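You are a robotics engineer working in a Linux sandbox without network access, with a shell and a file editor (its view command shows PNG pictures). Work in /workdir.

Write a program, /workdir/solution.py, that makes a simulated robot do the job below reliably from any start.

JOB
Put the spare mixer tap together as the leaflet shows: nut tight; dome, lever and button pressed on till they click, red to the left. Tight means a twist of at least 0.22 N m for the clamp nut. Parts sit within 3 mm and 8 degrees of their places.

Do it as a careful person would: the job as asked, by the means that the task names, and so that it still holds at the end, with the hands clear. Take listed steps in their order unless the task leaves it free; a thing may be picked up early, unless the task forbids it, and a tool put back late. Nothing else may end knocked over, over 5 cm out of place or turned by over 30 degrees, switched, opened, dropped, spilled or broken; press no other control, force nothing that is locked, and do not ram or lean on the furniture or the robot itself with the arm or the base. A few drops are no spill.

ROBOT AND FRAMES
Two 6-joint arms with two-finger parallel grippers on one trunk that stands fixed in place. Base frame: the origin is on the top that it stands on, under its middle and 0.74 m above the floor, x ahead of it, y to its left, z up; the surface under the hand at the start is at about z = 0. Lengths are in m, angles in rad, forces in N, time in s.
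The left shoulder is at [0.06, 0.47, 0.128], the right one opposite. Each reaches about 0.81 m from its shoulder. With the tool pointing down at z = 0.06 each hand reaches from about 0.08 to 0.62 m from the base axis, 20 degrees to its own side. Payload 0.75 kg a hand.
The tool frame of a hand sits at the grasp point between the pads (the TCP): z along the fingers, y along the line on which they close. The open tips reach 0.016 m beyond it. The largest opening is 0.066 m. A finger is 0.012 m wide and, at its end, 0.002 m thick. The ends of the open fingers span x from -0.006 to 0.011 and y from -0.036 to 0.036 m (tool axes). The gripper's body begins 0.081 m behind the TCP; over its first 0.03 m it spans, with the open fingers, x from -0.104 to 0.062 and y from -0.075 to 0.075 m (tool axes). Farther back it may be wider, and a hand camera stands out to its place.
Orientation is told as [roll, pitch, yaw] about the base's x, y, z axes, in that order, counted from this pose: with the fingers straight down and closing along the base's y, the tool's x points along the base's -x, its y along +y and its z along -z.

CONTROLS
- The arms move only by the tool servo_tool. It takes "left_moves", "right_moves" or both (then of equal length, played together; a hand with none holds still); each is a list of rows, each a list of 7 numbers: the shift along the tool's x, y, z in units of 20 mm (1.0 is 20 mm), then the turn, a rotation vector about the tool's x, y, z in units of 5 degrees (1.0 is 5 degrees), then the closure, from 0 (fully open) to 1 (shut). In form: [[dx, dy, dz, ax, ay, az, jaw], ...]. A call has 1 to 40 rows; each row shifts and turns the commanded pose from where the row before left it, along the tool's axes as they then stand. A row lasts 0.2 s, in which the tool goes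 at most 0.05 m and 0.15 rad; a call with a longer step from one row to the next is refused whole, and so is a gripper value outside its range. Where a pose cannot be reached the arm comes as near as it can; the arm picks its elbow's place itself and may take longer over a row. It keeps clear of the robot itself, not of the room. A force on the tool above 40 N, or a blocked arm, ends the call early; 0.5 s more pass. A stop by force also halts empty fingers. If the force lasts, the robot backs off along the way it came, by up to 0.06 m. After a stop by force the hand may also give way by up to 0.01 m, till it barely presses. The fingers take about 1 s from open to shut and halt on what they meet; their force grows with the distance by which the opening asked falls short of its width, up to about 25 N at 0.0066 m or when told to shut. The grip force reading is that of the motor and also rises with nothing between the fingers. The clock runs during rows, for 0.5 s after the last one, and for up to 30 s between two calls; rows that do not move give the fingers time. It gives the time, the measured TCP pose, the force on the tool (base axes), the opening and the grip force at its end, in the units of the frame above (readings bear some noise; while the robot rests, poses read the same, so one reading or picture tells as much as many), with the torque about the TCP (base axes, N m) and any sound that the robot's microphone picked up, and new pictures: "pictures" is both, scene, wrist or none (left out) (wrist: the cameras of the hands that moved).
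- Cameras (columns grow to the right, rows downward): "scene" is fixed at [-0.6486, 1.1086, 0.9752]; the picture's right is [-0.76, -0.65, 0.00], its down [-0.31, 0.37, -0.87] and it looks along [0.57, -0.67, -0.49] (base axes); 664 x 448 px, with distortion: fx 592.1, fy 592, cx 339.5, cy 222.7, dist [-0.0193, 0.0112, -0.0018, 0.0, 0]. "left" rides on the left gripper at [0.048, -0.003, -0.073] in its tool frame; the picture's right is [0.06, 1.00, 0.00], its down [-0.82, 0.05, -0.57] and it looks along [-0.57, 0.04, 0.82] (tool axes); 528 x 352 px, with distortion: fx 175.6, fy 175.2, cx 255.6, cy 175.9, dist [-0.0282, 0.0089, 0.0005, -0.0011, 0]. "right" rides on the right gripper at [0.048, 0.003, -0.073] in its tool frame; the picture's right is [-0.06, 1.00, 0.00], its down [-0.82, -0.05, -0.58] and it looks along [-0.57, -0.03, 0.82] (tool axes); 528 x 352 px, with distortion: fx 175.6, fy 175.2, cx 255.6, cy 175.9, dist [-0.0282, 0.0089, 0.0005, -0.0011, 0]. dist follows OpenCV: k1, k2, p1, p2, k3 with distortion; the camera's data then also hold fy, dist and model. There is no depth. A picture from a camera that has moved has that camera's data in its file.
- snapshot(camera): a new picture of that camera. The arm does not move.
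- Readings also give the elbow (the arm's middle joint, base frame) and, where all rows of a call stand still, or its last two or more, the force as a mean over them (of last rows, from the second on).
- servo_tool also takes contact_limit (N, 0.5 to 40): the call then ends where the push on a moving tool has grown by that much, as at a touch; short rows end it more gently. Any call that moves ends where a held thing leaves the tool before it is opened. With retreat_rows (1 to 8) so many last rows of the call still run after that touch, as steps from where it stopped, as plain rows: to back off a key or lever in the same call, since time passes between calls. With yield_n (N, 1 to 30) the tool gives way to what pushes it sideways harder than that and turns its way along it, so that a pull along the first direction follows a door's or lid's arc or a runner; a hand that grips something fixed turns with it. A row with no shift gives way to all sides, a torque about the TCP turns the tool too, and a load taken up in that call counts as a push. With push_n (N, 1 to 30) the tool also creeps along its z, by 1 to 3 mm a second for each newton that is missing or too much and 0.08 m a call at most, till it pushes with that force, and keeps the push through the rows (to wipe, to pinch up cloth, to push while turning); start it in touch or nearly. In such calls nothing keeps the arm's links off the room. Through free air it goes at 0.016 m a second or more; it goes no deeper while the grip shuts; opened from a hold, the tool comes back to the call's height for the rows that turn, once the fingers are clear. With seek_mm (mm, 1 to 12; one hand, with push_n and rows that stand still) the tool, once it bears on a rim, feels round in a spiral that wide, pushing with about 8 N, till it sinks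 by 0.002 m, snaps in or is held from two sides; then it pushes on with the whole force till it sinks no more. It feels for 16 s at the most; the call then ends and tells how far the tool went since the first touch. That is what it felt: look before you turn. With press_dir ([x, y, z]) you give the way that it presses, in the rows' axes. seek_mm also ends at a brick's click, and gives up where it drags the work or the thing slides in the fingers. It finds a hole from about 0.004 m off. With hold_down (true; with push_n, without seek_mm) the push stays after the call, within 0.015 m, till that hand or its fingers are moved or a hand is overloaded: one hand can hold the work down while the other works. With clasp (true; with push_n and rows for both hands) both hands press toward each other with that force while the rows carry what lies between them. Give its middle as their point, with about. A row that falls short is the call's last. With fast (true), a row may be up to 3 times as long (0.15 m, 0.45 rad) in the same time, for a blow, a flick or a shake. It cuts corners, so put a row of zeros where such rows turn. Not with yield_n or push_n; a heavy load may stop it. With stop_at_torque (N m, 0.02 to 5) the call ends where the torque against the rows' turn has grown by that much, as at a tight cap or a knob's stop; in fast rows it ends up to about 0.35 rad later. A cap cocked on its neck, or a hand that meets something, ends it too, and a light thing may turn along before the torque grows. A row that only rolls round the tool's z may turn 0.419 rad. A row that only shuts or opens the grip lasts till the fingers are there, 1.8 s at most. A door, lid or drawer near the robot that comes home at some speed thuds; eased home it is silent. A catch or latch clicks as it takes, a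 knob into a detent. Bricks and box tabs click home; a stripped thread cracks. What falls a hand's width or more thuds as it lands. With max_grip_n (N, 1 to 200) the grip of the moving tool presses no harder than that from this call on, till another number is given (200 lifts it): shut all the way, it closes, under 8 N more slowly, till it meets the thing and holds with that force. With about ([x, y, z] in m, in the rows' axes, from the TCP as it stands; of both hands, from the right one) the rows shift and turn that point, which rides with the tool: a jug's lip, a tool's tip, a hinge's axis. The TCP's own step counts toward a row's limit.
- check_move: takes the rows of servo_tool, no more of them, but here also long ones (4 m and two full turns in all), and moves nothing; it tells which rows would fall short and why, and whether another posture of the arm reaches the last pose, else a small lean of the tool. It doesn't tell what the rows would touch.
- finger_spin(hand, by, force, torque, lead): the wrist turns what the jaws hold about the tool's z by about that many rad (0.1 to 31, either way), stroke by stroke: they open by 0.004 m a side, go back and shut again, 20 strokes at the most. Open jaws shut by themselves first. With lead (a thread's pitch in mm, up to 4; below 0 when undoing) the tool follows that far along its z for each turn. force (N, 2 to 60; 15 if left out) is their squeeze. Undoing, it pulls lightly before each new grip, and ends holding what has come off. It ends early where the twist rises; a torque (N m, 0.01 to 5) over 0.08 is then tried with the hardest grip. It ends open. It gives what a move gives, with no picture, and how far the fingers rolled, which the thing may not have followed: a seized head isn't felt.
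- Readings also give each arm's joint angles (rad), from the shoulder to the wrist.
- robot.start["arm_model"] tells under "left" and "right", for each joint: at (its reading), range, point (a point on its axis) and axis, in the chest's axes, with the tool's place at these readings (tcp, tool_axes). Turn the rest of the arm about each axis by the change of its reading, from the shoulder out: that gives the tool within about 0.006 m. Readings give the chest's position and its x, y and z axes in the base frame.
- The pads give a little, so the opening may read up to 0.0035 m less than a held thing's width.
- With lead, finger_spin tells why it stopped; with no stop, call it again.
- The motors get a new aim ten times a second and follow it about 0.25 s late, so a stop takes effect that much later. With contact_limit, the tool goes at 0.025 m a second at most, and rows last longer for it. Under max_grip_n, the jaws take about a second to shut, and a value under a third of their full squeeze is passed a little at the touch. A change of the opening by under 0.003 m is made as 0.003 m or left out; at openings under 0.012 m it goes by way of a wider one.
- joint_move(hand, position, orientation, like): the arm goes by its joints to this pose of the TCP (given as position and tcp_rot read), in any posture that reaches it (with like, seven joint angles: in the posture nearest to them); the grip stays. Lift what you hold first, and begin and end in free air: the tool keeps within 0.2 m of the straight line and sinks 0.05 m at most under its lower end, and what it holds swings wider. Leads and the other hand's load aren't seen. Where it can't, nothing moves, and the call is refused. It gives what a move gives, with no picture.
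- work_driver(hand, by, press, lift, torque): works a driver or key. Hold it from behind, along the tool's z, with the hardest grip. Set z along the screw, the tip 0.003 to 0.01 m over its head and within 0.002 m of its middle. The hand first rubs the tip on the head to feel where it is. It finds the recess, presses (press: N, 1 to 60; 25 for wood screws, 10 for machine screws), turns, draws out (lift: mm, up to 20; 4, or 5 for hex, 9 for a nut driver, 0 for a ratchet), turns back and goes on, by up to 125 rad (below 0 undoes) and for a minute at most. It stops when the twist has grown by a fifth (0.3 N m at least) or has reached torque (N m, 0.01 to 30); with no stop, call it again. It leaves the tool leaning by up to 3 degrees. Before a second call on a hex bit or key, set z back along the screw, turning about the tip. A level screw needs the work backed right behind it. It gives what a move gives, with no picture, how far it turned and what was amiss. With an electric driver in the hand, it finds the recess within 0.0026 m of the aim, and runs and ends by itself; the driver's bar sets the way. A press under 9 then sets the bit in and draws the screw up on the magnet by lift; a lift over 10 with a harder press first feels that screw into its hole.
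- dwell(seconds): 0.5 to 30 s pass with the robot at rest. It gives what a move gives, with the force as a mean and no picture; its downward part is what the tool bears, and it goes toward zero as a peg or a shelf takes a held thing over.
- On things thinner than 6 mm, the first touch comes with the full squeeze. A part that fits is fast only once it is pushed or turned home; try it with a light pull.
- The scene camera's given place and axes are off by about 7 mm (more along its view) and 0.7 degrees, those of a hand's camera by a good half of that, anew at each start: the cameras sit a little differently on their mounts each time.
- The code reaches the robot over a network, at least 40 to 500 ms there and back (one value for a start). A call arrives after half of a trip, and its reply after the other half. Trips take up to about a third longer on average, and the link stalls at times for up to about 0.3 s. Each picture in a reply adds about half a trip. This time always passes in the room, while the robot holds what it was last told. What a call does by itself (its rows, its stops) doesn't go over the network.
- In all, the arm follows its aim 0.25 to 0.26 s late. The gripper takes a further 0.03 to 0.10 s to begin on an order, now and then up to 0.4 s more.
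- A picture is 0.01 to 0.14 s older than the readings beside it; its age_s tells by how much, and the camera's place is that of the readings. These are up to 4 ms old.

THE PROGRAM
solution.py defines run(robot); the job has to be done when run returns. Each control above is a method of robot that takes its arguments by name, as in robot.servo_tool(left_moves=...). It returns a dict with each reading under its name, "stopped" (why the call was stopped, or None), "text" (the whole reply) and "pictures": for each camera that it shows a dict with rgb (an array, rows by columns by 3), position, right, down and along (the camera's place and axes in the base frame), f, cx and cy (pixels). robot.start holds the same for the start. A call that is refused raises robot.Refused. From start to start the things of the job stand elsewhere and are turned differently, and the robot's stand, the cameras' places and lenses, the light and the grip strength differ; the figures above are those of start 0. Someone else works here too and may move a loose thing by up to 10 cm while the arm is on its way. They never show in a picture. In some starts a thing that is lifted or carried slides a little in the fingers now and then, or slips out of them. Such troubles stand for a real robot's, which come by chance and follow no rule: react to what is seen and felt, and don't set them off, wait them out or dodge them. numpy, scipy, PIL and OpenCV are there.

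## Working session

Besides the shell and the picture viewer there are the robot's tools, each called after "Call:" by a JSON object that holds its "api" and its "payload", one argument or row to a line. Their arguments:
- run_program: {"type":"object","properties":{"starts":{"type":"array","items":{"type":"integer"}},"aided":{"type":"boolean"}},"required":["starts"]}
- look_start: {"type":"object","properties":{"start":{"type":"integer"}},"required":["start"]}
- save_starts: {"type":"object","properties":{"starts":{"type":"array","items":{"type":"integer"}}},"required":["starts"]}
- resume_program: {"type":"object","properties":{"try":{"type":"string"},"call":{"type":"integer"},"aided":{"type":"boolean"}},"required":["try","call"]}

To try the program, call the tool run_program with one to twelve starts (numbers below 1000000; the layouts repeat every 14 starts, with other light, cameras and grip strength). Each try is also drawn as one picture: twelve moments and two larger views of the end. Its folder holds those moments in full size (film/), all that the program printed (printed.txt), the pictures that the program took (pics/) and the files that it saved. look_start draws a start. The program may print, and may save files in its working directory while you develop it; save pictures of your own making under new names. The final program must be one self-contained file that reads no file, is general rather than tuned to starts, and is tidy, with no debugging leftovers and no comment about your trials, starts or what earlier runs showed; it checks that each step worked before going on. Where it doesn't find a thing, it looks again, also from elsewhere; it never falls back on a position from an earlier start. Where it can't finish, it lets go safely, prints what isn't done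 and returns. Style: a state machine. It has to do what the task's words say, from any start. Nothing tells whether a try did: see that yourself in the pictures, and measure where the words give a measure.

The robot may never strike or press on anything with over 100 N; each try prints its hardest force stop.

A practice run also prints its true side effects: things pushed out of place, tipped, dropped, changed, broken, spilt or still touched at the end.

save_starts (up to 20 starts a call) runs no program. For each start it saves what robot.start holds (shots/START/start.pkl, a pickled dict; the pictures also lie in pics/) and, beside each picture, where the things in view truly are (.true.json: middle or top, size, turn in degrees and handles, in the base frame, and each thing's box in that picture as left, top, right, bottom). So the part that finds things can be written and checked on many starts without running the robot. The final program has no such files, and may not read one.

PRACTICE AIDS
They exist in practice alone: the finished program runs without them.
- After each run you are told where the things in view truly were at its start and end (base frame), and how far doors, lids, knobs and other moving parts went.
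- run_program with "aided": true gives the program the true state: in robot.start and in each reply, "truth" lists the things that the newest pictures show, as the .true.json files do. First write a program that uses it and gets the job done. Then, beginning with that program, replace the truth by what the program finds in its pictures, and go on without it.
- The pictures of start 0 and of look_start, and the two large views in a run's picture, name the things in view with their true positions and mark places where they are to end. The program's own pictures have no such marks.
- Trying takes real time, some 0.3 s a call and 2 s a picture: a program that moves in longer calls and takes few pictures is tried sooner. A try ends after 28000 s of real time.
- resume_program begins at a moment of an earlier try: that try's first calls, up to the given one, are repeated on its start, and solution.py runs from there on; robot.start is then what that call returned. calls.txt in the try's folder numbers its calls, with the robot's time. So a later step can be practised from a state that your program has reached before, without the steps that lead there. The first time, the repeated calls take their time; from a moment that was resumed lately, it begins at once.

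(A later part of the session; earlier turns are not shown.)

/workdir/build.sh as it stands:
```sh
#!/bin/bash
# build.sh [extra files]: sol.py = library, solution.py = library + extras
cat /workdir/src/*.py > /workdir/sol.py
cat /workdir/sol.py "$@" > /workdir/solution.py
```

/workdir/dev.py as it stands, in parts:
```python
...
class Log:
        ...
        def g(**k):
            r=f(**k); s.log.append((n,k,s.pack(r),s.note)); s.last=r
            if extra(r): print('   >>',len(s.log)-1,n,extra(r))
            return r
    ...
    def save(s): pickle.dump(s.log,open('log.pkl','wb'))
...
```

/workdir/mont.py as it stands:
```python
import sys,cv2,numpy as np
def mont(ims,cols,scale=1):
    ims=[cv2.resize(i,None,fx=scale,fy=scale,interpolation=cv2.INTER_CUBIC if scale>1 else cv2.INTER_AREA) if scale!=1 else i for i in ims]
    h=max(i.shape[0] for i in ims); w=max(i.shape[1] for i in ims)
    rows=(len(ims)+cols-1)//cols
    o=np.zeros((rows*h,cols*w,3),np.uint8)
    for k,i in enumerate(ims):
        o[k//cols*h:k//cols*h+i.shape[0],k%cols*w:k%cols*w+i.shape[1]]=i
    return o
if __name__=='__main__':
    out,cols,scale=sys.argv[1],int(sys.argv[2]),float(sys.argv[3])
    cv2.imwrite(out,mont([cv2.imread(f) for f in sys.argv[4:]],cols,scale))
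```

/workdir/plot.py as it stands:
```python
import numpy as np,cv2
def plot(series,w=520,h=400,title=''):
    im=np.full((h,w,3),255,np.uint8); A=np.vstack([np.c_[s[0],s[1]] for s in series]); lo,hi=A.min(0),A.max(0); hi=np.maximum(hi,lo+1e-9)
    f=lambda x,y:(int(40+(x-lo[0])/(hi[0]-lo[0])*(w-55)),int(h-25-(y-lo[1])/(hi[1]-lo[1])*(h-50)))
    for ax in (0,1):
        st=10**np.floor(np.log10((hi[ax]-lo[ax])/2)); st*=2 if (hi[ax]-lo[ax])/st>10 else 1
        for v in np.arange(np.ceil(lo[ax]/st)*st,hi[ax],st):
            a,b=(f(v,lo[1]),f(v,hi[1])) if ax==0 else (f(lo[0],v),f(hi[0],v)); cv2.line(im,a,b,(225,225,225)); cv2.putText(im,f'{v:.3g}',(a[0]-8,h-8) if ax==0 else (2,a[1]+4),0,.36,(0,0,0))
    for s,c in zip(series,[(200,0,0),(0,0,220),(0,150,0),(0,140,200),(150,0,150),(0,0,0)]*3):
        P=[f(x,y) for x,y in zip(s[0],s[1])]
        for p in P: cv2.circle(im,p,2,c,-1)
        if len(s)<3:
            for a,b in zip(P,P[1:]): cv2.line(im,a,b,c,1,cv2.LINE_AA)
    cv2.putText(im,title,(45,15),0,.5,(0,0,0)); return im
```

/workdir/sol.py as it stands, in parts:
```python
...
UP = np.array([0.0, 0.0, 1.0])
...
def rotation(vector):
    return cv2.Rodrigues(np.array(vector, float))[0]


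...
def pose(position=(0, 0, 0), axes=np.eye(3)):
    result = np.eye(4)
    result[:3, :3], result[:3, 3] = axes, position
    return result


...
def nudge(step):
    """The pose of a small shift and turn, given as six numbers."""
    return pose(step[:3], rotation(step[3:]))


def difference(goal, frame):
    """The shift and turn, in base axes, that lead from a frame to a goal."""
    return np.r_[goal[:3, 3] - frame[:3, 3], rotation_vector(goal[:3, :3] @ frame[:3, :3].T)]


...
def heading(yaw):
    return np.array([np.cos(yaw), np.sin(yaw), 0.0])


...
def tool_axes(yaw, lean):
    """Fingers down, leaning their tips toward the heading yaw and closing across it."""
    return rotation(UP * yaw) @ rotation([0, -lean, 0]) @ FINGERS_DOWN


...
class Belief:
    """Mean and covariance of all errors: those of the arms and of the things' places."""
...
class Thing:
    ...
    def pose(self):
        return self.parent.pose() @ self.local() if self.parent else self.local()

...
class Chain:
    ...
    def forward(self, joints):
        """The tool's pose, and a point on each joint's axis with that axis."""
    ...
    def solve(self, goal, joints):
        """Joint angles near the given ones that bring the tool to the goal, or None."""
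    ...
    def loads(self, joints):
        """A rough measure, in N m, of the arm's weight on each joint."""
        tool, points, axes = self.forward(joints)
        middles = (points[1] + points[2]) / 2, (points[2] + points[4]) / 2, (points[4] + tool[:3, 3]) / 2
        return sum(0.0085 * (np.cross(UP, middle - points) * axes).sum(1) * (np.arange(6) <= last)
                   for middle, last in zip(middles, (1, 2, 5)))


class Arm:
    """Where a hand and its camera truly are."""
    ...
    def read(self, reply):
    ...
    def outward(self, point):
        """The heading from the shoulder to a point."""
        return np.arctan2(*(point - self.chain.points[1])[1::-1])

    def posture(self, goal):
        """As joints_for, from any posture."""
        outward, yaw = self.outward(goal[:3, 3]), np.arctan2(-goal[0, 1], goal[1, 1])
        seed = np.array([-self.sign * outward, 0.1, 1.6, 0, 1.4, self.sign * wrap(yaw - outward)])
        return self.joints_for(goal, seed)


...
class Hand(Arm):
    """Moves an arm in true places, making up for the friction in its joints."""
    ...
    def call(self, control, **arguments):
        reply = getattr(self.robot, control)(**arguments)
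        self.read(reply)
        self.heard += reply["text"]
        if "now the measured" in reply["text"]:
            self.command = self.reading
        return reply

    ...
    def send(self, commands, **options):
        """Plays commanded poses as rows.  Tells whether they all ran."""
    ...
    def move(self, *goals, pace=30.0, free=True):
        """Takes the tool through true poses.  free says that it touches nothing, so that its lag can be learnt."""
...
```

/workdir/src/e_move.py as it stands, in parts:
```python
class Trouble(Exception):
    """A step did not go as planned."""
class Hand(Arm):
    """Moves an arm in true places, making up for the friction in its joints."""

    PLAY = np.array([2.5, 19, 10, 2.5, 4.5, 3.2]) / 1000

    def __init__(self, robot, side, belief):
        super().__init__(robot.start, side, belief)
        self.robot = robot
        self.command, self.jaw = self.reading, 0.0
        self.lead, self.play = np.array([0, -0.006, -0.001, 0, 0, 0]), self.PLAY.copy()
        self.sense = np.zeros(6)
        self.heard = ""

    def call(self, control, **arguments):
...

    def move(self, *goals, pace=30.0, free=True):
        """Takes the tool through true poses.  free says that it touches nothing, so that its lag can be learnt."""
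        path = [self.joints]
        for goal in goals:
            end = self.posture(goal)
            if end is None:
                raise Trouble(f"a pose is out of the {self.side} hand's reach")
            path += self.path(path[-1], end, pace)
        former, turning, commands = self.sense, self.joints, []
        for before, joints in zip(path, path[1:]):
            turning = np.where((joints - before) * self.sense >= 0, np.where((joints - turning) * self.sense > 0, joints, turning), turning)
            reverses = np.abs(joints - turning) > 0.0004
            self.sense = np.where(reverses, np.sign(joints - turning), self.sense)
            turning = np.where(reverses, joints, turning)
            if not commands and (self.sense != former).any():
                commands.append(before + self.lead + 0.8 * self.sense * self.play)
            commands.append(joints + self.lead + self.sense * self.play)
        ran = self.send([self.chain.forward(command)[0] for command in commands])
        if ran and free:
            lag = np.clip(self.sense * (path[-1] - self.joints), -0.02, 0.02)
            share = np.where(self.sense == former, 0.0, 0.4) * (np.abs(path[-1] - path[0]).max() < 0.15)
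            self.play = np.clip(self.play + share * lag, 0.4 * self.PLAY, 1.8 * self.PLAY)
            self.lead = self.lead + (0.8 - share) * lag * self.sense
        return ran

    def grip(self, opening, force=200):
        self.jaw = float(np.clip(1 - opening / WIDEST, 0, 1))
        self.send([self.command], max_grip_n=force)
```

Call:
{"api": "run_program", "payload": {
  "starts": [0],
  "aided": true
}}

```text
start 0: the program ran to its end; ended at 78 s after 83 calls; force stops 0; side effects: none; picture: runs/010_start0/film.png
truly, at the start (base frame, m): tap body middle [0.352, -0.004, 0.054], turned -153.0 degrees; base seal middle [0.241, 0.176, 0.014], turned -89.0 degrees; chrome plinth middle [0.249, -0.229, 0.009], turned -91.0 degrees; bearing ring middle [0.329, 0.177, 0.015], turned -89.0 degrees; swivel spout middle [0.36, 0.266, 0.033], turned -89.0 degrees; bearing ring middle [0.417, 0.179, 0.015], turned -89.0 degrees; tap cartridge middle [0.422, -0.32, 0.036], turned -91.0 degrees; clamp nut middle [0.337, -0.23, 0.012], turned -91.0 degrees; chrome dome middle [0.425, -0.232, 0.015], turned -91.0 degrees; tap lever middle [0.288, -0.318, 0.018], turned -91.0 degrees; index button middle [0.2, 0.373, 0.006], turned -87.0 degrees; green tray middle [0.328, 0.221, 0.013], turned -89.0 degrees; yellow tray middle [0.336, -0.274, 0.006], turned -91.0 degrees; tap leaflet middle [0.607, 0.014, 0.133], turned -90.0 degrees
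truly, at the end (base frame, m): tap body middle [0.352, -0.004, 0.054], turned -153.0 degrees; base seal middle [0.241, 0.176, 0.014], turned -89.0 degrees; chrome plinth middle [0.249, -0.229, 0.009], turned -91.0 degrees; bearing ring middle [0.329, 0.177, 0.015], turned -89.0 degrees; swivel spout middle [0.36, 0.266, 0.033], turned -89.0 degrees; bearing ring middle [0.417, 0.179, 0.015], turned -89.0 degrees; tap cartridge middle [0.422, -0.32, 0.036], turned -91.0 degrees; clamp nut middle [0.337, -0.23, 0.012], turned -91.0 degrees; chrome dome middle [0.425, -0.232, 0.015], turned -91.0 degrees; tap lever middle [0.288, -0.318, 0.018], turned -91.0 degrees; index button middle [0.2, 0.373, 0.006], turned -87.0 degrees; tap leaflet middle [0.607, 0.014, 0.133], turned -90.0 degrees; green tray middle [0.328, 0.221, 0.013], turned -89.0 degrees; yellow tray middle [0.336, -0.274, 0.006], turned -91.0 degrees
, -0.2] 60.9
rad.4 [  5.1    3.6  -25.6    6.03   3.55  -1.  ] [-13.05  17.32  56.64   5.31 -66.93 -15.92] [-9.5, 16.0, -4.1] 61.7
rad.4 [  5.2    3.4  -25.4    6.03   3.55  -1.  ] [-13.01  17.99  54.88   5.29 -65.83 -15.87] [-9.2, 15.6, -4.5] 62.6
rad.4 [  5.7    2.7  -25.3    6.03   3.55  -1.  ] [-13.13  21.02  49.58   5.33 -63.56 -16.  ] [-10.9, 16.5, -4.1] 63.4
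rad.4 [  5.8    2.5  -25.2    6.03   3.55  -1.  ] [-13.09  21.75  48.03   5.31 -62.75 -15.95] [-9.6, 15.5, -4.0] 64.2
rad.4 [  5.9    2.4  -25.     6.03   3.55  -1.  ] [-13.16  22.12  46.76   5.33 -61.84 -16.02] [-8.3, 13.7, -3.2] 65.1
rad.4 [  6.     2.3  -24.9    6.03   3.55  -1.  ] [-13.23  22.55  45.71   5.36 -61.23 -16.09] [-8.7, 13.2, -2.8] 65.9
rad.4 [  6.4    1.7  -25.2    6.03   3.55  -1.  ] [-13.28  25.37  42.12   5.37 -60.45 -16.15] [-10.0, 17.0, -4.3] 66.7
rad.4 [  6.5    1.5  -25.1    6.03   3.55  -1.  ] [-13.24  26.11  40.57   5.36 -59.64 -16.1 ] [-9.4, 15.5, -4.0] 67.5
rad.4 [  6.6    1.4  -25.     6.03   3.55  -1.  ] [-13.31  26.54  39.51   5.38 -59.02 -16.17] [-9.9, 14.2, -3.3] 68.3
rad.4 [  7.     0.5  -25.9    6.03   3.55  -1.  ] [-13.03  30.69  35.75   5.28 -59.41 -15.86] [-10.1, 17.7, -4.1] 69.1
rad.4 [  7.     0.6  -25.9    7.75   4.57  -1.  ] [-13.13  31.67  33.69   5.26 -56.33 -15.94] [-10.4, 15.3, -4.2] 70.0
rad.4 [  7.1    0.5  -25.7    7.75   4.57  -1.  ] [-13.2   32.04  32.41   5.29 -55.42 -16.01] [-9.0, 13.5, -3.8] 70.8
rad.4 [  7.5    0.   -25.1    6.03   3.56  -0.  ] [-13.24  32.68  29.78   4.97 -55.42 -14.94] [-11.6, 17.3, -4.1] 71.6
rad.4 [  7.6   -0.2  -24.9    6.03   3.56  -0.  ] [-13.2   33.36  27.98   4.95 -54.31 -14.89] [-8.6, 14.3, -3.2] 72.4
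rad.4 [  7.9   -0.8  -24.9    6.03   3.56  -0.  ] [-13.07  35.81  23.94   4.9  -52.72 -14.74] [-10.5, 16.7, -4.8] 73.2
rad.4 [  8.    -1.   -24.8    6.03   3.56  -0.  ] [-13.03  36.57  22.36   4.88 -51.9  -14.69] [-10.6, 15.8, -4.4] 74.1
rad.4 [  8.    -1.   -24.4    6.03   3.56  -0.  ] [-13.03  36.31  21.43   4.88 -50.71 -14.69] [-10.5, 17.0, -4.5] 74.9
rad.4 [  8.3   -1.8  -24.2    6.03   3.56  -0.  ] [-12.7   39.28  15.87   4.74 -48.11 -14.29] [-10.2, 16.0, -5.3] 75.7
rad.4 [  8.4   -2.   -24.     6.03   3.56  -0.  ] [-12.66  39.97  14.04   4.72 -46.99 -14.24] [-9.4, 15.9, -3.9] 76.5
rad.4 [  9.2   -2.6  -24.7    7.75   4.57   0.  ] [-13.39  45.17   7.38   4.95 -43.52 -15.04] [-9.9, 17.3, -4.0] 77.3
rad.4 [  9.4   -3.3  -25.4    7.75   4.57   0.  ] [-12.99  48.21   4.72   4.8  -43.9  -14.6 ] [-9.7, 16.4, -4.4] 78.2
```

```bash
cd /workdir; grep -v '>>' runs/010_start0/printed.txt | head -45
```

```text
dwell [-0.2  0.3 -0.6 -0.   0.   1. ] [ 0.18 -1.09  3.77 -0.44 -2.68  1.3 ] [1.5, -2.8, 5.7] 5.2
dwell [-0.2   0.4  -1.1   1.72  1.02  1.  ] [ 0.07  0.16  2.98 -0.41 -1.14  1.19] [0.3, -2.3, 5.1] 6.3
dwell [-0.2   0.6  -1.4   1.72  1.02  1.  ] [-0.14 -0.35  4.82 -0.33 -2.46  0.95] [1.0, -1.1, 5.2] 7.4
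dwell [-0.2   0.7  -1.8   1.72  1.02  1.  ] [-0.25 -0.49  6.39 -0.29 -3.89  0.84] [0.0, -1.2, 3.4] 8.5
dwell [-0.3   0.9  -2.3   2.97  2.84  0.66] [-0.69  0.25  6.42  0.98 -2.66 -0.15] [1.3, -3.7, 5.2] 9.6
still [-0.3   1.   -2.6   2.97  2.84  0.66] [-0.8   0.07  7.72  1.02 -3.78 -0.27] [0.9, -1.0, 4.3] 10.5
still [ 0.1   0.9  -2.7   3.83  3.35  0.67] [-1.4   1.88  4.91  1.24 -1.79 -0.94] [1.0, -0.8, 5.1] 11.3
still [ 0.1   0.9  -2.9   3.83  3.35  0.67] [-1.4   1.97  5.44  1.24 -2.4  -0.94] [0.3, -1.3, 4.1] 12.1
still [ 0.1   1.   -3.2   3.83  3.35  0.67] [-1.51  1.78  6.74  1.28 -3.52 -1.06] [-0.5, 0.0, 3.0] 12.9
still [-0.1   1.   -3.5   3.83  3.35  0.67] [-1.15  1.54  8.14  1.14 -4.68 -0.66] [0.3, -1.6, 3.6] 13.7
still [-0.2   1.   -3.8   3.83  3.35  0.67] [-0.98  1.49  9.23  1.08 -5.72 -0.47] [0.6, -0.8, 2.9] 14.6
still15 [-0.3   1.2  -4.5   5.55  4.37  0.67] [-1.01  2.33  9.78  1.08 -5.11 -0.5 ] [-1.0, 0.5, 2.8] 18.2
z-.3 [-0.3   1.2  -4.7   5.55  4.37  0.67] [-1.01  2.42 10.3   1.08 -5.72 -0.5 ] [-2.0, 0.4, 3.5] 19.0
z-.3 [-0.2   1.2  -4.8   5.55  4.37  0.67] [-1.19  2.66 10.25  1.14 -5.91 -0.7 ] [-1.0, 1.6, 3.7] 19.8
z-.3 [-0.2   1.2  -5.    5.55  4.37  0.67] [-1.19  2.76 10.77  1.14 -6.52 -0.7 ] [-1.0, 0.1, 3.9] 20.6
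z-.3 [-0.2   1.2  -5.3   7.75  4.58  1.  ] [-0.77  4.24  8.94 -0.14 -4.18  0.27] [0.4, 1.0, 3.5] 21.5
z-.3 [ 0.2   0.7  -5.3   4.31  2.54  1.  ] [-0.95  3.92 10.35 -0.05 -9.27  0.06] [1.0, -3.0, 5.5] 22.3
z-.3 [ 0.2   0.7  -5.7   4.31  2.54  1.  ] [ -0.95   4.11  11.38  -0.05 -10.49   0.06] [2.3, -4.2, 5.3] 23.1
z-.3 [ 0.2   0.9  -6.1   4.31  2.54  1.  ] [ -1.17   3.67  13.44   0.03 -12.11  -0.18] [1.3, -4.0, 4.8] 23.9
z-.3 [ 0.2   1.   -6.4   4.31  2.54  1.  ] [ -1.27   3.5   14.72   0.07 -13.22  -0.3 ] [1.4, -3.3, 5.3] 24.8
z-.3 [ 0.4   0.9  -6.8   6.03  3.56 -0.  ] [ -1.66   5.73  12.01   0.57 -10.74  -1.83] [2.3, -5.0, 6.6] 25.6
z-.3 [ 0.4   1.   -7.1   6.03  3.56 -0.  ] [ -1.76   5.56  13.29   0.61 -11.86  -1.95] [1.6, -4.3, 5.3] 26.4
dwell [ 0.6   1.4  -7.5   6.03  3.56 -0.  ] [ -2.55   4.87  15.75   0.9  -13.63  -2.83] [2.1, -5.6, 5.2] 27.5
dwell [ 0.6   1.5  -7.9   6.03  3.56 -0.  ] [ -2.65   4.76  17.29   0.94 -15.04  -2.94] [1.9, -4.3, 4.7] 28.7
dwell [ 0.5   1.7  -8.2   7.75  4.58  1.  ] [ -2.55   5.41  16.79   0.52 -13.2   -1.71] [1.6, -3.6, 4.8] 29.8
z-2 [ 1.2   0.8  -8.2   2.58  1.53  1.  ] [ -2.85   5.62  17.79   0.68 -20.41  -2.06] [1.7, -2.5, 5.7] 30.6
  dwell [ 1.2   0.9  -8.6   4.31  2.54  1.  ] [ -2.95   6.84  16.72   0.7  -18.56  -2.17] [2.0, -5.3, 4.9] 31.7
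z-2 [  1.3    0.7  -10.3    1.72   1.02   1.  ] [ -2.92   6.57  23.55   0.71 -28.12  -2.15] [2.7, -5.3, 5.8] 32.7
  dwell [  1.2    0.8  -10.8    3.44   2.03   1.  ] [ -2.85   7.65  23.04   0.67 -26.68  -2.06] [1.6, -5.0, 5.9] 33.8
z-2 [  0.6    1.5  -14.     6.03   3.56   1.  ] [ -2.52   8.05  32.5    0.52 -33.55  -1.69] [3.1, -5.7, 6.2] 34.6
  dwell [  0.6    1.6  -14.4    6.03   3.56   1.  ] [ -2.62   7.96  33.99   0.56 -34.95  -1.81] [0.9, -3.2, 3.9] 35.7
z-2 [  0.7    1.9  -15.7    4.31   2.54   1.  ] [ -3.13   6.67  40.91   0.77 -42.59  -2.39] [3.9, -5.8, 6.2] 36.5
  dwell [  0.7    1.9  -16.2    4.31   2.54   1.  ] [ -3.13   6.97  42.12   0.77 -44.09  -2.39] [2.7, -4.2, 5.5] 37.6
z-2 [  1.     1.4  -16.     3.44   2.03   1.  ] [ -3.13   8.33  39.46   0.78 -43.79  -2.39] [1.9, -2.7, 5.1] 38.4
  dwell [  0.9    1.4  -16.4    3.44   2.03   1.  ] [ -2.95   8.38  40.73   0.71 -45.11  -2.19] [-0.4, -2.4, 5.0] 39.5
z-2 [  1.1    1.3  -17.6    1.72   1.02   1.  ] [ -3.21   8.51  45.03   0.83 -51.53  -2.49] [3.5, -4.7, 6.0] 40.4
  dwell [  1.     1.5  -18.     1.72   1.02   1.  ] [ -3.25   7.95  47.29   0.85 -53.24  -2.53] [1.7, -4.4, 5.1] 41.5
z-2 [  1.2   1.  -18.8  -0.    0.    1. ] [ -3.07   9.09  48.59   0.8  -57.68  -2.34] [2.2, -3.7, 5.3] 42.3
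  dwell [  1.2    1.1  -19.3    1.72   1.02   1.  ] [ -3.17  10.38  47.74   0.82 -56.11  -2.45] [1.1, -2.1, 4.6] 43.4
z-2 [  1.2   1.2 -20.2  -0.    0.    1. ] [ -3.29   9.36  52.89   0.88 -62.25  -2.59] [2.1, -4.3, 7.0] 44.2
  dwell [  1.3   1.3 -20.6  -0.    0.    1. ] [ -3.57   9.5   54.02   1.   -63.52  -2.91] [1.1, -2.3, 4.5] 45.4
tan.3 [  1.3   1.4 -21.   -0.    0.    1. ] [ -3.68   9.45  55.46   1.04 -64.9   -3.04] [0.9, -2.7, 5.3] 46.2
tan.3 [  1.4    1.2  -21.3    1.72   1.02   1.  ] [ -3.64  11.72  52.32   1.   -62.04  -2.98] [1.2, -1.6, 5.3] 47.0
tan.3 [  1.3    1.3  -21.6    1.72   1.02  -1.  ] [ -3.84  11.42  53.82   1.85 -63.24  -5.48] [1.4, -3.4, 5.4] 47.8
tan.3 [  1.1    1.5  -22.     1.72   1.02  -1.  ] [ -3.7   10.69  56.36   1.8  -65.05  -5.32] [-0.1, -3.9, 5.2] 48.6
```

```bash
cd /workdir; grep -v '>>' runs/010_start0/printed.txt | sed -n '46,62p'; python3 - <<'EOF'
import pickle,numpy as np,cv2
from sol import *
from plot import plot
from mont import mont
np.set_printoptions(precision=2,suppress=True,linewidth=220)
D=pickle.load(open('runs/009_start0/D.pkl','rb')); C=np.array([d[3] for d in D])*1e3; Q=np.array([d[4] for d in D])*1e3
L=pickle.load(open('runs/009_start0/log.pkl','rb')); A=Arm(L[0][2],'left',Belief()); T=[]
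for e in L[3:]:
    A.read(e[2]); tool,pts,ax=A.chain.forward(A.joints); F=np.array(e[2]['left_force']); M=np.array(e[2]['left_ft_torque'])
    T.append(np.cross(ax,tool[:3,3]-pts)@F/1e3+ax@M)
T=np.array(T)
for j in range(6): p=np.polyfit(C[:,j]-Q[:,j],T[:,j],1); print(j,p,np.std(T[:,j]-np.polyval(p,C[:,j]-Q[:,j])))
cv2.imwrite('v/a.png',mont([plot([(C[:,j]-Q[:,j],T[:,j],0)],title=f'j{j}') for j in range(6)],3))
EOF
```

```text
tan.3 [  1.1    1.6  -22.3    2.58   1.52  -1.  ] [ -3.81  11.22  56.3    1.83 -64.51  -5.44] [1.1, -2.2, 4.7] 49.4
tan.3 [  1.4    1.8  -22.7    2.58   1.52  -1.  ] [ -4.56  11.43  57.32   2.12 -65.74  -6.29] [0.8, -2.4, 4.5] 50.3
tan.3 [  1.7    2.1  -22.9    2.58   1.52  -1.  ] [ -5.41  11.19  58.38   2.45 -66.56  -7.27] [-1.4, 2.0, 4.3] 51.1
tan.3 [  2.1    2.2  -23.     4.31   2.54  -1.  ] [ -6.22  12.97  55.38   2.73 -63.33  -8.17] [-2.4, 0.7, 3.8] 51.9
tan.3 [  2.2    2.3  -23.3    4.31   2.54  -1.  ] [ -6.51  13.05  56.26   2.84 -64.3   -8.5 ] [-2.4, 2.0, 3.5] 52.7
tan.3 [  2.5    2.5  -23.4    4.31   2.54  -1.  ] [ -7.26  13.06  56.58   3.12 -64.63  -9.35] [-2.9, 3.8, 2.4] 53.5
tan.3 [  2.7    2.6  -23.8    4.31   2.54  -1.  ] [ -7.72  13.39  57.39   3.31 -65.77  -9.88] [-1.4, 2.0, 1.8] 54.3
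tan.3 [  3.     2.8  -24.     4.31   2.54  -1.  ] [ -8.47  13.47  57.94   3.59 -66.4  -10.73] [-0.7, -2.8, 4.1] 55.1
tan.3 [  3.     3.   -24.3    6.03   3.55  -1.  ] [ -8.68  14.33  57.11   3.64 -64.43 -10.95] [2.6, -5.7, 4.8] 56.0
tan.3 [  3.4    3.3  -24.5    6.03   3.55  -1.  ] [ -9.71  14.29  57.85   4.03 -65.12 -12.13] [-0.6, 0.4, 3.9] 56.8
tan.3 [  3.5    3.3  -24.7    6.03   3.55  -1.  ] [ -9.89  14.62  58.     4.1  -65.6  -12.33] [-0.3, 1.0, 3.2] 57.6
tan.3 [  3.8    3.6  -24.8    6.03   3.55  -1.  ] [-10.75  14.32  58.82   4.43 -66.12 -13.31] [-1.6, 2.0, 2.6] 58.4
rad.4 [  4.1    3.8  -24.9    6.03   3.55  -1.  ] [-11.5   14.34  59.12   4.71 -66.44 -14.16] [-1.6, 0.4, 3.2] 59.2
rad.4 [  4.6    4.1  -25.     6.03   3.55  -1.  ] [-12.71  14.43  59.32   5.18 -66.72 -15.54] [-6.6, 9.0, -0.5] 60.1
rad.4 [  4.7    4.   -25.     6.03   3.55  -1.  ] [-12.78  14.93  58.51   5.2  -66.4  -15.61] [-6.6, 7.5, -0.2] 60.9
rad.4 [  5.1    3.6  -25.6    6.03   3.55  -1.  ] [-13.05  17.32  56.64   5.31 -66.93 -15.92] [-9.5, 16.0, -4.1] 61.7
rad.4 [  5.2    3.4  -25.4    6.03   3.55  -1.  ] [-13.01  17.99  54.88   5.29 -65.83 -15.87] [-9.2, 15.6, -4.5] 62.6
0 [-0.07  0.01] 0.29615945226387413
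1 [-0.1  -0.18] 1.4177600214809283
2 [-0.26  0.36] 2.150992688703225
3 [-0.02  0.08] 0.12075721590254168
4 [-0.1  -0.76] 1.410536393888942
5 [-0.01  0.01] 0.039873431246128556
```

View /workdir/v/a.png

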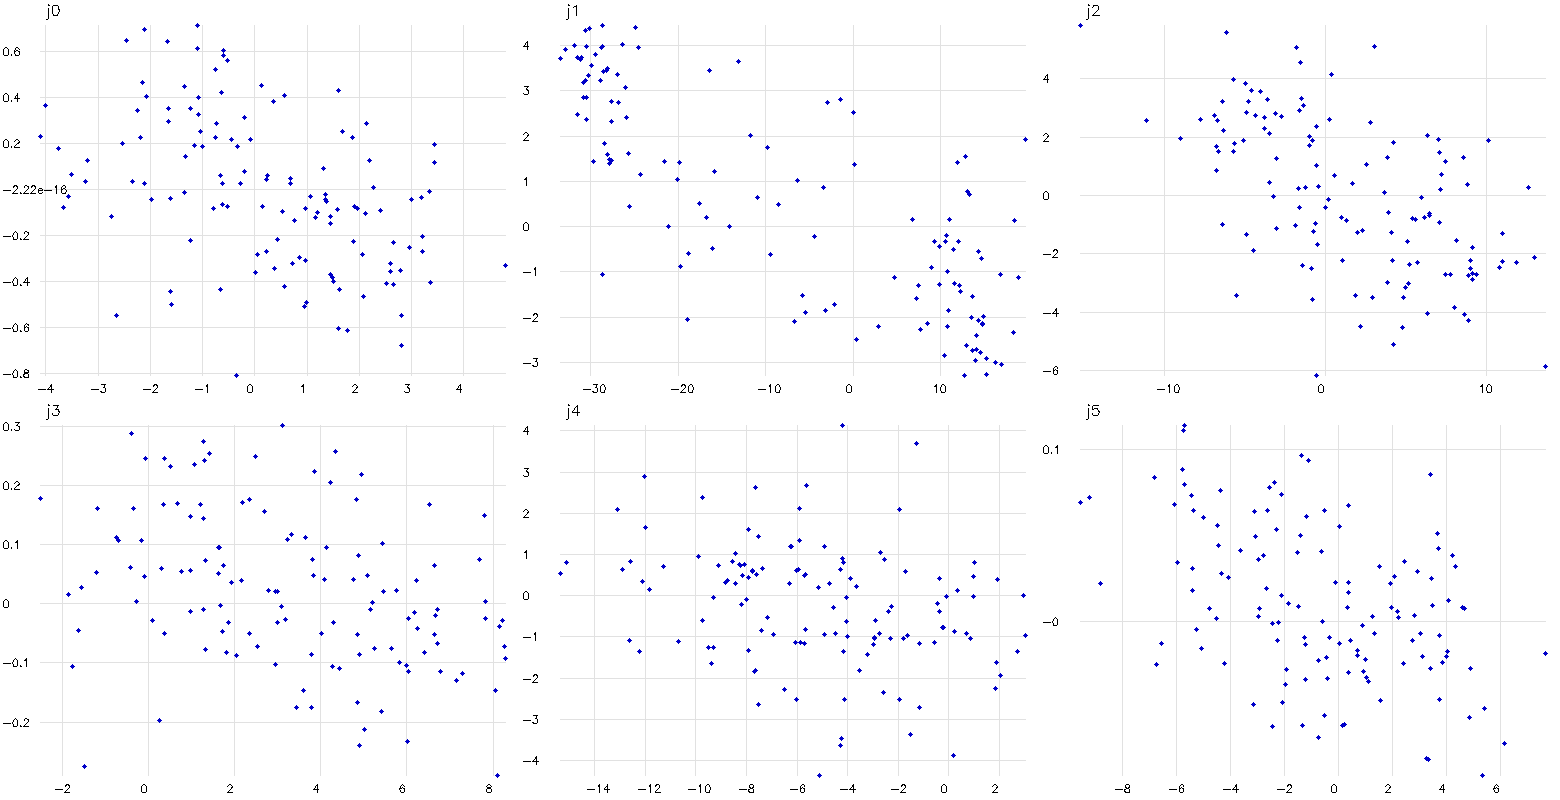

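```bash
cd /workdir; cat > x2.py <<'EOF'
def run(robot):
    robot=Log(robot)
    try: run2(robot)
    finally: robot.save()
def run2(robot):
    B=Belief(); h=Hand(robot,'left',B); D=[]
    c=np.array([340,0,0.]); g=pose((340,0,170),tool_axes(h.outward(c),.35)); h.move(g)
    def show(t): print(t,difference(h.reading,h.command)*[1,1,1,1e3,1e3,1e3],(h.joints-h.chain.solve(h.command,h.joints))*1e3,robot.last['left_force'],robot.last['time_s'])
    r=heading(h.outward(c)); t=heading(h.outward(c)+np.pi/2)
    for n,d in (('down',-30*UP),('up',30*UP),('down',-30*UP),('in',-15*r),('out',15*r),('tan',10*t),('-tan',-10*t)):
        h.send([pose(d*(i+1)/4)@h.command for i in range(4)]); show(n)
        for s in (.5,1,2,4,8,16): h.call('dwell',seconds=s); show('   ')
EOF
./build.sh dev.py x2.py
```

```text
(no output)
```

Call:
{"api": "run_program", "payload": {
  "starts": [0],
  "aided": true
}}

```text
start 0: the program ran to its end; ended at 259 s after 50 calls; force stops 0; side effects: none; picture: runs/011_start0/film.png
truly, at the start (base frame, m): tap body middle [0.352, -0.004, 0.054], turned -153.0 degrees; base seal middle [0.241, 0.176, 0.014], turned -89.0 degrees; chrome plinth middle [0.249, -0.229, 0.009], turned -91.0 degrees; bearing ring middle [0.329, 0.177, 0.015], turned -89.0 degrees; swivel spout middle [0.36, 0.266, 0.033], turned -89.0 degrees; bearing ring middle [0.417, 0.179, 0.015], turned -89.0 degrees; tap cartridge middle [0.422, -0.32, 0.036], turned -91.0 degrees; clamp nut middle [0.337, -0.23, 0.012], turned -91.0 degrees; chrome dome middle [0.425, -0.232, 0.015], turned -91.0 degrees; tap lever middle [0.288, -0.318, 0.018], turned -91.0 degrees; index button middle [0.2, 0.373, 0.006], turned -87.0 degrees; green tray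 middle [0.328, 0.221, 0.013], turned -89.0 degrees; yellow tray middle [0.336, -0.274, 0.006], turned -91.0 degrees; tap leaflet middle [0.607, 0.014, 0.133], turned -90.0 degrees
truly, at the end (base frame, m): tap body middle [0.263, -0.016, 0.054], turned -152.0 degrees; base seal middle [0.241, 0.176, 0.014], turned -89.0 degrees; chrome plinth middle [0.249, -0.229, 0.009], turned -91.0 degrees; bearing ring middle [0.329, 0.177, 0.015], turned -89.0 degrees; swivel spout middle [0.36, 0.266, 0.033], turned -89.0 degrees; bearing ring middle [0.417, 0.179, 0.015], turned -89.0 degrees; tap cartridge middle [0.422, -0.32, 0.036], turned -91.0 degrees; clamp nut middle [0.337, -0.23, 0.012], turned -91.0 degrees; chrome dome middle [0.425, -0.232, 0.015], turned -91.0 degrees; tap lever middle [0.288, -0.318, 0.018], turned -91.0 degrees; index button middle [0.2, 0.373, 0.006], turned -87.0 degrees; green tray middle [0.328, 0.221, 0.013], turned -89.0 degrees; tap leaflet middle [0.607, 0.014, 0.133], turned -90.0 degrees; yellow tray middle [0.336, -0.274, 0.006], turned -91.0 degrees
  [  0.74   0.16 -12.7   23.66  10.09   3.19] [ 0.27 26.05 -3.82 -5.    3.26  4.78] [5.8, -8.9, -1.4] 124.2
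    [  0.74   0.36 -11.3   20.22   8.07   4.2 ] [ 0.18 21.9  -1.09 -5.33  0.69  5.82] [3.6, -6.5, -0.8] 132.8
    [ 0.64  0.16 -8.4  14.19  4.5   4.21] [ 0.58 15.78  0.31 -5.49 -1.59  6.29] [3.8, -5.3, -1.0] 149.4
out [ 0.16  1.25  3.8  -3.51 -4.86  3.91] [-0.13 -9.54  3.86 -4.    0.18  4.73] [-9.7, 16.0, -4.4] 150.8
    [ 0.26  0.85  4.   -3.51 -4.86  3.91] [ 0.11 -8.23  1.05 -4.09  1.67  5.  ] [-8.3, 16.1, -3.3] 151.9
    [ 0.66  0.45  4.1  -3.9  -6.17  2.24] [-0.04 -6.94 -1.14 -4.42  1.58  3.13] [-8.3, 14.4, -2.8] 153.6
    [ 0.76  0.15  4.3  -4.76 -6.68  2.24] [ 0.1  -6.59 -2.17 -4.47  1.25  3.29] [-6.6, 11.3, -2.2] 156.2
    [ 0.76 -0.05  4.2  -4.76 -6.68  2.24] [ 0.31 -5.9  -2.95 -4.55  1.35  3.53] [-4.0, 8.7, -1.0] 160.8
    [ 0.86 -0.45  3.8  -3.9  -6.17  2.24] [ 0.56 -3.57 -5.6  -4.64  2.67  3.8 ] [-2.8, 4.8, 0.3] 169.4
    [ 0.86 -0.55  2.2  -0.45 -4.14  3.24] [ 0.8   0.32 -7.41 -5.11  4.59  5.19] [-1.1, 2.8, 0.8] 186.1
tan [-0.63 -0.67  1.7   2.23 -4.76  1.89] [ 4.16 -0.61 -4.65 -7.9   4.61  7.85] [3.9, -8.8, 4.6] 187.5
    [ 0.07 -0.17  1.5   2.23 -4.76  2.89] [ 2.51 -0.7  -3.83 -7.66  3.88  7.12] [2.9, -7.1, 4.6] 188.6
    [ 0.07  0.03  1.1   3.96 -3.74  2.88] [ 2.31  0.22 -4.42 -7.63  5.55  6.91] [2.3, -5.4, 3.5] 190.2
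    [ 0.07  0.53  0.4   3.96 -3.74  2.88] [ 1.76 -0.88 -0.25 -7.42  2.49  6.28] [2.3, -4.6, 2.7] 192.8
    [ 0.27  0.73 -0.2   4.34 -2.42  2.55] [ 0.78 -0.07  0.24 -5.94  2.21  4.63] [0.7, -2.4, 1.6] 197.4
    [ 0.37  0.73 -0.9   3.86 -1.6   4.23] [ 0.46  0.58  1.55 -5.41  0.27  5.96] [0.2, -1.4, 1.1] 206.0
    [ 0.27  0.43 -1.1   3.86 -1.6   2.23] [ 0.69  1.45  0.81 -4.76  0.15  3.97] [-0.9, 0.8, 0.1] 222.6
-tan [ 0.76  0.65 -0.9   2.89  0.02  1.58] [-1.25  1.56 -0.05 -1.7   0.99  0.66] [-5.5, 10.9, -3.8] 224.0
    [ 0.76  0.45 -0.7   2.89  0.02  1.58] [-1.04  2.06 -1.54 -1.78  1.98  0.9 ] [-0.9, 2.9, -1.1] 225.2
    [ 0.76  0.35 -0.7   3.86 -1.6   2.23] [-0.11  2.37 -2.05 -4.41  2.18  3.06] [-1.0, 3.9, -0.2] 226.8
    [ 0.76  0.25 -0.7   3.86 -1.6   2.23] [ 0.    2.68 -2.55 -4.44  2.37  3.18] [-0.8, 1.7, -0.1] 229.4
    [ 0.66  0.15 -0.7   3.86 -1.6   2.23] [ 0.28  2.81 -2.76 -4.55  2.45  3.49] [-0.8, 2.0, -0.2] 234.0
    [ 0.46 -0.05 -0.7   3.86 -1.6   2.23] [ 0.85  3.06 -3.18 -4.76  2.62  4.13] [-0.9, 1.6, 0.4] 242.6
    [ 0.46 -0.15 -1.    3.86 -1.61  1.23] [ 0.82  3.56 -2.98 -4.38  1.92  2.98] [0.1, 0.6, 1.0] 259.2
```

```bash
cd /workdir; grep -v '>>' runs/011_start0/printed.txt | head -28
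```

```text
down [  1.06  -0.35   9.2   -8.97 -11.35   2.92] [  0.92 -11.22  -9.84  -7.05   7.56   5.29] [1.5, -4.2, 6.7] 4.3
    [  0.96  -0.25   8.6   -8.97 -11.35   2.92] [  1.   -11.38  -7.56  -7.09   5.44   5.39] [1.1, -3.4, 6.3] 5.4
    [ 0.96  0.05  7.7  -7.71 -9.53  4.58] [  0.54 -10.5   -6.4   -6.54   5.41   6.58] [0.0, -2.1, 5.4] 7.0
    [ 0.76  0.25  7.   -5.99 -8.52  4.58] [ 0.69 -9.8  -5.63 -6.59  5.93  6.74] [0.6, -0.1, 4.6] 9.6
    [ 0.76  0.55  5.5  -3.79 -8.31  4.9 ] [ 0.79 -8.56 -3.03 -7.77  4.09  7.4 ] [-0.4, 1.1, 3.1] 14.2
    [ 0.96  0.65  3.9  -1.69 -5.97  4.57] [-0.1  -5.6  -3.1  -6.29  4.2   5.86] [-0.4, 1.8, 1.5] 22.9
    [ 0.96  0.65  2.3  -0.45 -4.14  4.24] [-0.51 -3.32 -1.83 -4.99  2.65  4.85] [-1.2, 2.0, 1.3] 39.5
up [ 0.66  0.85 -7.2  11.98  4.3   3.89] [-0.6   9.77  5.65 -3.65 -2.91  3.82] [-5.2, 9.9, -7.1] 40.9
    [ 0.86  0.65 -6.6  11.98  4.3   3.89] [-0.75 10.59  2.3  -3.6  -0.39  3.66] [-4.5, 6.4, -6.0] 42.0
    [ 0.86  0.45 -6.1  11.12  3.79  3.89] [-0.54 10.36  1.21 -3.67 -0.08  3.89] [-3.7, 5.9, -5.1] 43.6
    [ 0.76  0.45 -5.4  11.12  3.79  3.89] [-0.36  9.91 -0.41 -3.73  1.99  4.08] [-2.4, 3.0, -3.5] 46.2
    [ 1.16 -0.15 -4.7   9.88  1.96  4.22] [-0.02 11.02 -4.12 -4.94  2.6   4.88] [-1.8, 2.1, -2.0] 50.9
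    [ 0.86 -0.15 -3.7   9.02  1.45  4.22] [ 0.51  9.39 -4.61 -5.12  3.73  5.45] [1.0, 0.1, -0.8] 59.5
    [ 0.86 -0.15 -2.7   5.96  0.73  1.9 ] [-0.17  6.93 -3.34 -3.1   1.91  2.11] [0.5, -0.8, -0.1] 76.1
down [ 0.86 -0.35  6.5  -3.89 -6.18  4.24] [  0.73  -5.49 -11.6   -5.45  10.6    6.22] [3.0, -6.6, 4.9] 77.5
    [ 0.76 -0.25  6.   -3.89 -6.18  4.24] [ 0.8  -5.7  -9.58 -5.48  8.78  6.31] [3.4, -4.4, 5.6] 78.6
    [ 0.56 -0.15  5.3  -2.17 -5.16  2.24] [ 0.78 -4.67 -9.32 -4.72  9.49  4.03] [2.2, -3.1, 6.0] 80.3
    [ 0.46  0.35  4.7  -2.17 -5.16  2.24] [ 0.43 -6.07 -5.03 -4.59  6.6   3.64] [1.0, -1.9, 3.1] 82.9
    [ 0.36  0.25  3.6  -0.45 -4.14  2.24] [ 0.71 -3.98 -5.15 -4.7   6.63  3.97] [-0.1, -0.9, 2.7] 87.5
    [ 0.06  0.25  2.3   1.27 -3.13  2.23] [ 1.25 -2.45 -3.69 -4.9   5.64  4.57] [-0.6, 0.7, 1.9] 96.1
    [ 0.06  0.25  1.2   2.13 -2.62  2.23] [ 1.25 -1.11 -2.36 -4.91  3.98  4.58] [-0.4, 1.9, 0.2] 112.7
in [  0.84  -0.84 -13.8   26.25  11.6    2.18] [  1.04  31.92 -10.15  -4.91   6.73   4.51] [9.9, -18.4, 1.7] 114.2
    [  0.74  -0.54 -13.9   26.25  11.6    2.18] [ 0.89 30.93 -8.21 -4.87  5.78  4.35] [9.8, -16.3, 1.3] 115.3
    [  0.74  -0.34 -13.7   25.39  11.09   2.19] [ 0.68 29.57 -6.48 -4.8   4.41  4.11] [8.3, -15.4, 1.4] 116.9
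    [  0.54  -0.04 -13.6   25.39  11.09   2.19] [ 0.72 28.24 -4.68 -4.81  3.94  4.16] [7.3, -13.1, 0.1] 119.5
    [  0.74   0.16 -12.7   23.66  10.09   3.19] [ 0.27 26.05 -3.82 -5.    3.26  4.78] [5.8, -8.9, -1.4] 124.2
    [  0.74   0.36 -11.3   20.22   8.07   4.2 ] [ 0.18 21.9  -1.09 -5.33  0.69  5.82] [3.6, -6.5, -0.8] 132.8
    [ 0.64  0.16 -8.4  14.19  4.5   4.21] [ 0.58 15.78  0.31 -5.49 -1.59  6.29] [3.8, -5.3, -1.0] 149.4
```

```bash
cd /workdir; cat > t2.py <<'EOF'
import pickle,numpy as np,cv2,sys
from sol import *
np.set_printoptions(precision=2,suppress=True,linewidth=220)
for run in sys.argv[1:]:
  L=pickle.load(open(run+'/log.pkl','rb'))
  for side in ('left','right'):
    A=Arm(L[0][2],side,Belief()); cmd=A.reading; D=[]
    for n,k,r,_ in L[1:]:
        rows=k.get(side+'_moves'); q0=A.joints; A.read(r)
        if not rows: continue
        cs=[cmd]
        for row in rows: cmd=cmd@nudge(np.r_[np.array(row[:3])*20,np.radians(row[3:6])*5]); cs.append(cmd)
        if 'now the measured' in r['text']: cmd=A.reading; continue
        if len(rows)<4: continue
        qc=A.chain.solve(cmd,A.joints); qp=A.chain.solve(cs[-3],qc)
        D.append(np.r_[qc-A.joints,np.sign(qc-qp)*(np.abs(qc-qp)>.012)*(np.abs(A.joints-q0)>.04),A.loads])
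    D=np.array(D)
    for j in range(6):
        m=D[:,6+j]!=0; s=D[m,6+j]; l=D[m,12+j]; X=np.c_[1+0*s,l,s,s*np.abs(l)] if j in (1,2) else np.c_[1+0*s,s]; y=D[m,j]*1e3
        x=np.linalg.lstsq(X,y,rcond=None)[0]; print(run,side,j,m.sum(),x,'res',np.std(y-X@x).round(1),'load',l.min().round(1),l.max().round(1))
EOF
python3 t2.py runs/008_start0 runs/005_start1
```

```text
runs/008_start0 left 0 12 [4.77 4.12] res 5.0 load 0.0 0.0
runs/008_start0 left 1 23 [12.57 -2.46  9.78  1.4 ] res 1.6 load -0.6 8.4
runs/008_start0 left 2 25 [17.92 -5.6  15.45 -1.8 ] res 3.6 load 3.1 4.1
runs/008_start0 left 3 13 [-2.21  3.31] res 5.9 load -0.0 0.2
runs/008_start0 left 4 24 [0.06 6.01] res 3.7 load -0.2 0.4
runs/008_start0 left 5 26 [3.88 4.42] res 5.9 load -0.0 0.0
runs/008_start0 right 0 14 [2.28 3.39] res 1.3 load 0.0 0.0
runs/008_start0 right 1 27 [ 9.   -2.22  6.14  1.97] res 2.2 load 2.4 8.0
runs/008_start0 right 2 30 [27.97 -8.33 11.25 -0.91] res 2.5 load 3.1 4.1
runs/008_start0 right 3 16 [-5.72  1.38] res 4.8 load -0.1 0.0
runs/008_start0 right 4 30 [-0.15  4.91] res 3.3 load -0.2 0.4
runs/008_start0 right 5 33 [3.6  4.01] res 4.0 load -0.0 0.0
runs/005_start1 left 0 3 [1.82 2.47] res 2.6 load 0.0 0.0
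runs/005_start1 left 1 3 [13.4  -3.98 15.38  1.81] res 0.0 load 2.9 6.9
runs/005_start1 left 2 3 [-34.79   9.37  36.09  -4.72] res 0.0 load 3.6 4.1
numpy/_core/_methods.py:222: RuntimeWarning: Degrees of freedom <= 0 for slice
  ret = _var(a, axis=axis, dtype=dtype, out=out, ddof=ddof,
numpy/_core/_methods.py:180: RuntimeWarning: invalid value encountered in divide
  arrmean = um.true_divide(arrmean, div, out=arrmean,
numpy/_core/_methods.py:214: RuntimeWarning: invalid value encountered in scalar divide
  ret = ret.dtype.type(ret / rcount)
Traceback (most recent call last):
  File "/workdir/t2.py", line 20, in <module>
    x=np.linalg.lstsq(X,y,rcond=None)[0]; print(run,side,j,m.sum(),x,'res',np.std(y-X@x).round(1),'load',l.min().round(1),l.max().round(1))
                                                                                                         ~~~~~^^
ValueError: zero-size array to reduction operation minimum which has no identity
```

```bash
cd /workdir; python3 - <<'EOF'
s=open('src/e_move.py').read()
a=s.index('    def move('); b=s.index('    def grip(')
s=s[:a]+'''    def friction(self, joints):
        """The middle and half the width of the band in which a command leaves shoulder and elbow at rest."""
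        _, shoulder, elbow = self.chain.loads(joints)[:3]
        return (np.array([0, 11 - 2.35 * shoulder, 22 - 6.8 * elbow, 0, 0, 0]) / 1000,
                np.array([0, 7 + 1.45 * abs(shoulder), 6, 0, 0, 0]) / 1000)

    def move(self, *goals, pace=30.0, free=True):
        """Takes the tool through true poses.  If it is free, touching nothing, its lag is learnt on the way."""
        path = [self.joints]
        for goal in goals:
            end = self.posture(goal)
            if end is None:
                raise Trouble(f"a pose is out of the {self.side} hand's reach")
            path += self.path(path[-1], end, pace)
        commands, lag = [], self.lag
        for before, joints in zip(path, path[1:]):
            (middle, half), step = self.friction(joints), joints - before
            missing = np.sign(step) * half - lag
            lag = lag + (half > 0) * (missing * step > 0) * missing * (1 - np.exp(-np.abs(step) / (half + 1e-9) * 1.2))
            commands.append(joints + middle + lag)
        ran = self.send([self.chain.forward(command)[0] for command in commands])
        self.lag = commands[-1] - self.joints - middle if ran and free else lag
        return ran

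'''+s[b:]
s=s.replace('''    PLAY = np.array([2.5, 19, 10, 2.5, 4.5, 3.2]) / 1000

''','').replace('''        self.lead, self.play = np.array([0, -0.006, -0.001, 0, 0, 0]), self.PLAY.copy()
        self.sense = np.zeros(6)
''','''        self.lag = np.zeros(6)
''')
open('src/e_move.py','w').write(s)
EOF
cat > x2.py <<'EOF'
def run(robot):
    robot=Log(robot)
    try: run2(robot)
    finally: robot.save()
def run2(robot):
    B=Belief(); h=Hand(robot,'left',B); rng=np.random.default_rng(1)
    def go(g,**k):
        h.move(g,**k); e=difference(h.pose(),g); r=rotation(UP*-h.outward(g[:3,3])); print(len(robot.log)-1,g[2,3].round(),'err rad,tan,z',r@e[:3],r@e[3:]*57.3,'lag',h.lag*1e3)
    for c,zs in (((340,0),(210,175,165,160,158,156,154,150,140)),((250,180),(120,60,40,34,30,30)),((390,-10),(205,175,165,160,158,156,154,150)),((200,370),(120,60,40,34,30,30)),((290,0),(210,175,165,160,158,156,154,150))):
        R=tool_axes(h.outward(np.r_[c,0]),.35); go(pose((*c,205),R)); d=np.zeros(2)
        for i,z in enumerate(zs):
            if i in (2,3): d=rng.normal(size=2)*.7
            go(pose((*(c+d),z),R),pace=30 if i<2 else 5)
        go(pose((*c,200),R))
EOF
./build.sh dev.py x2.py
```

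```text
(no output)
```

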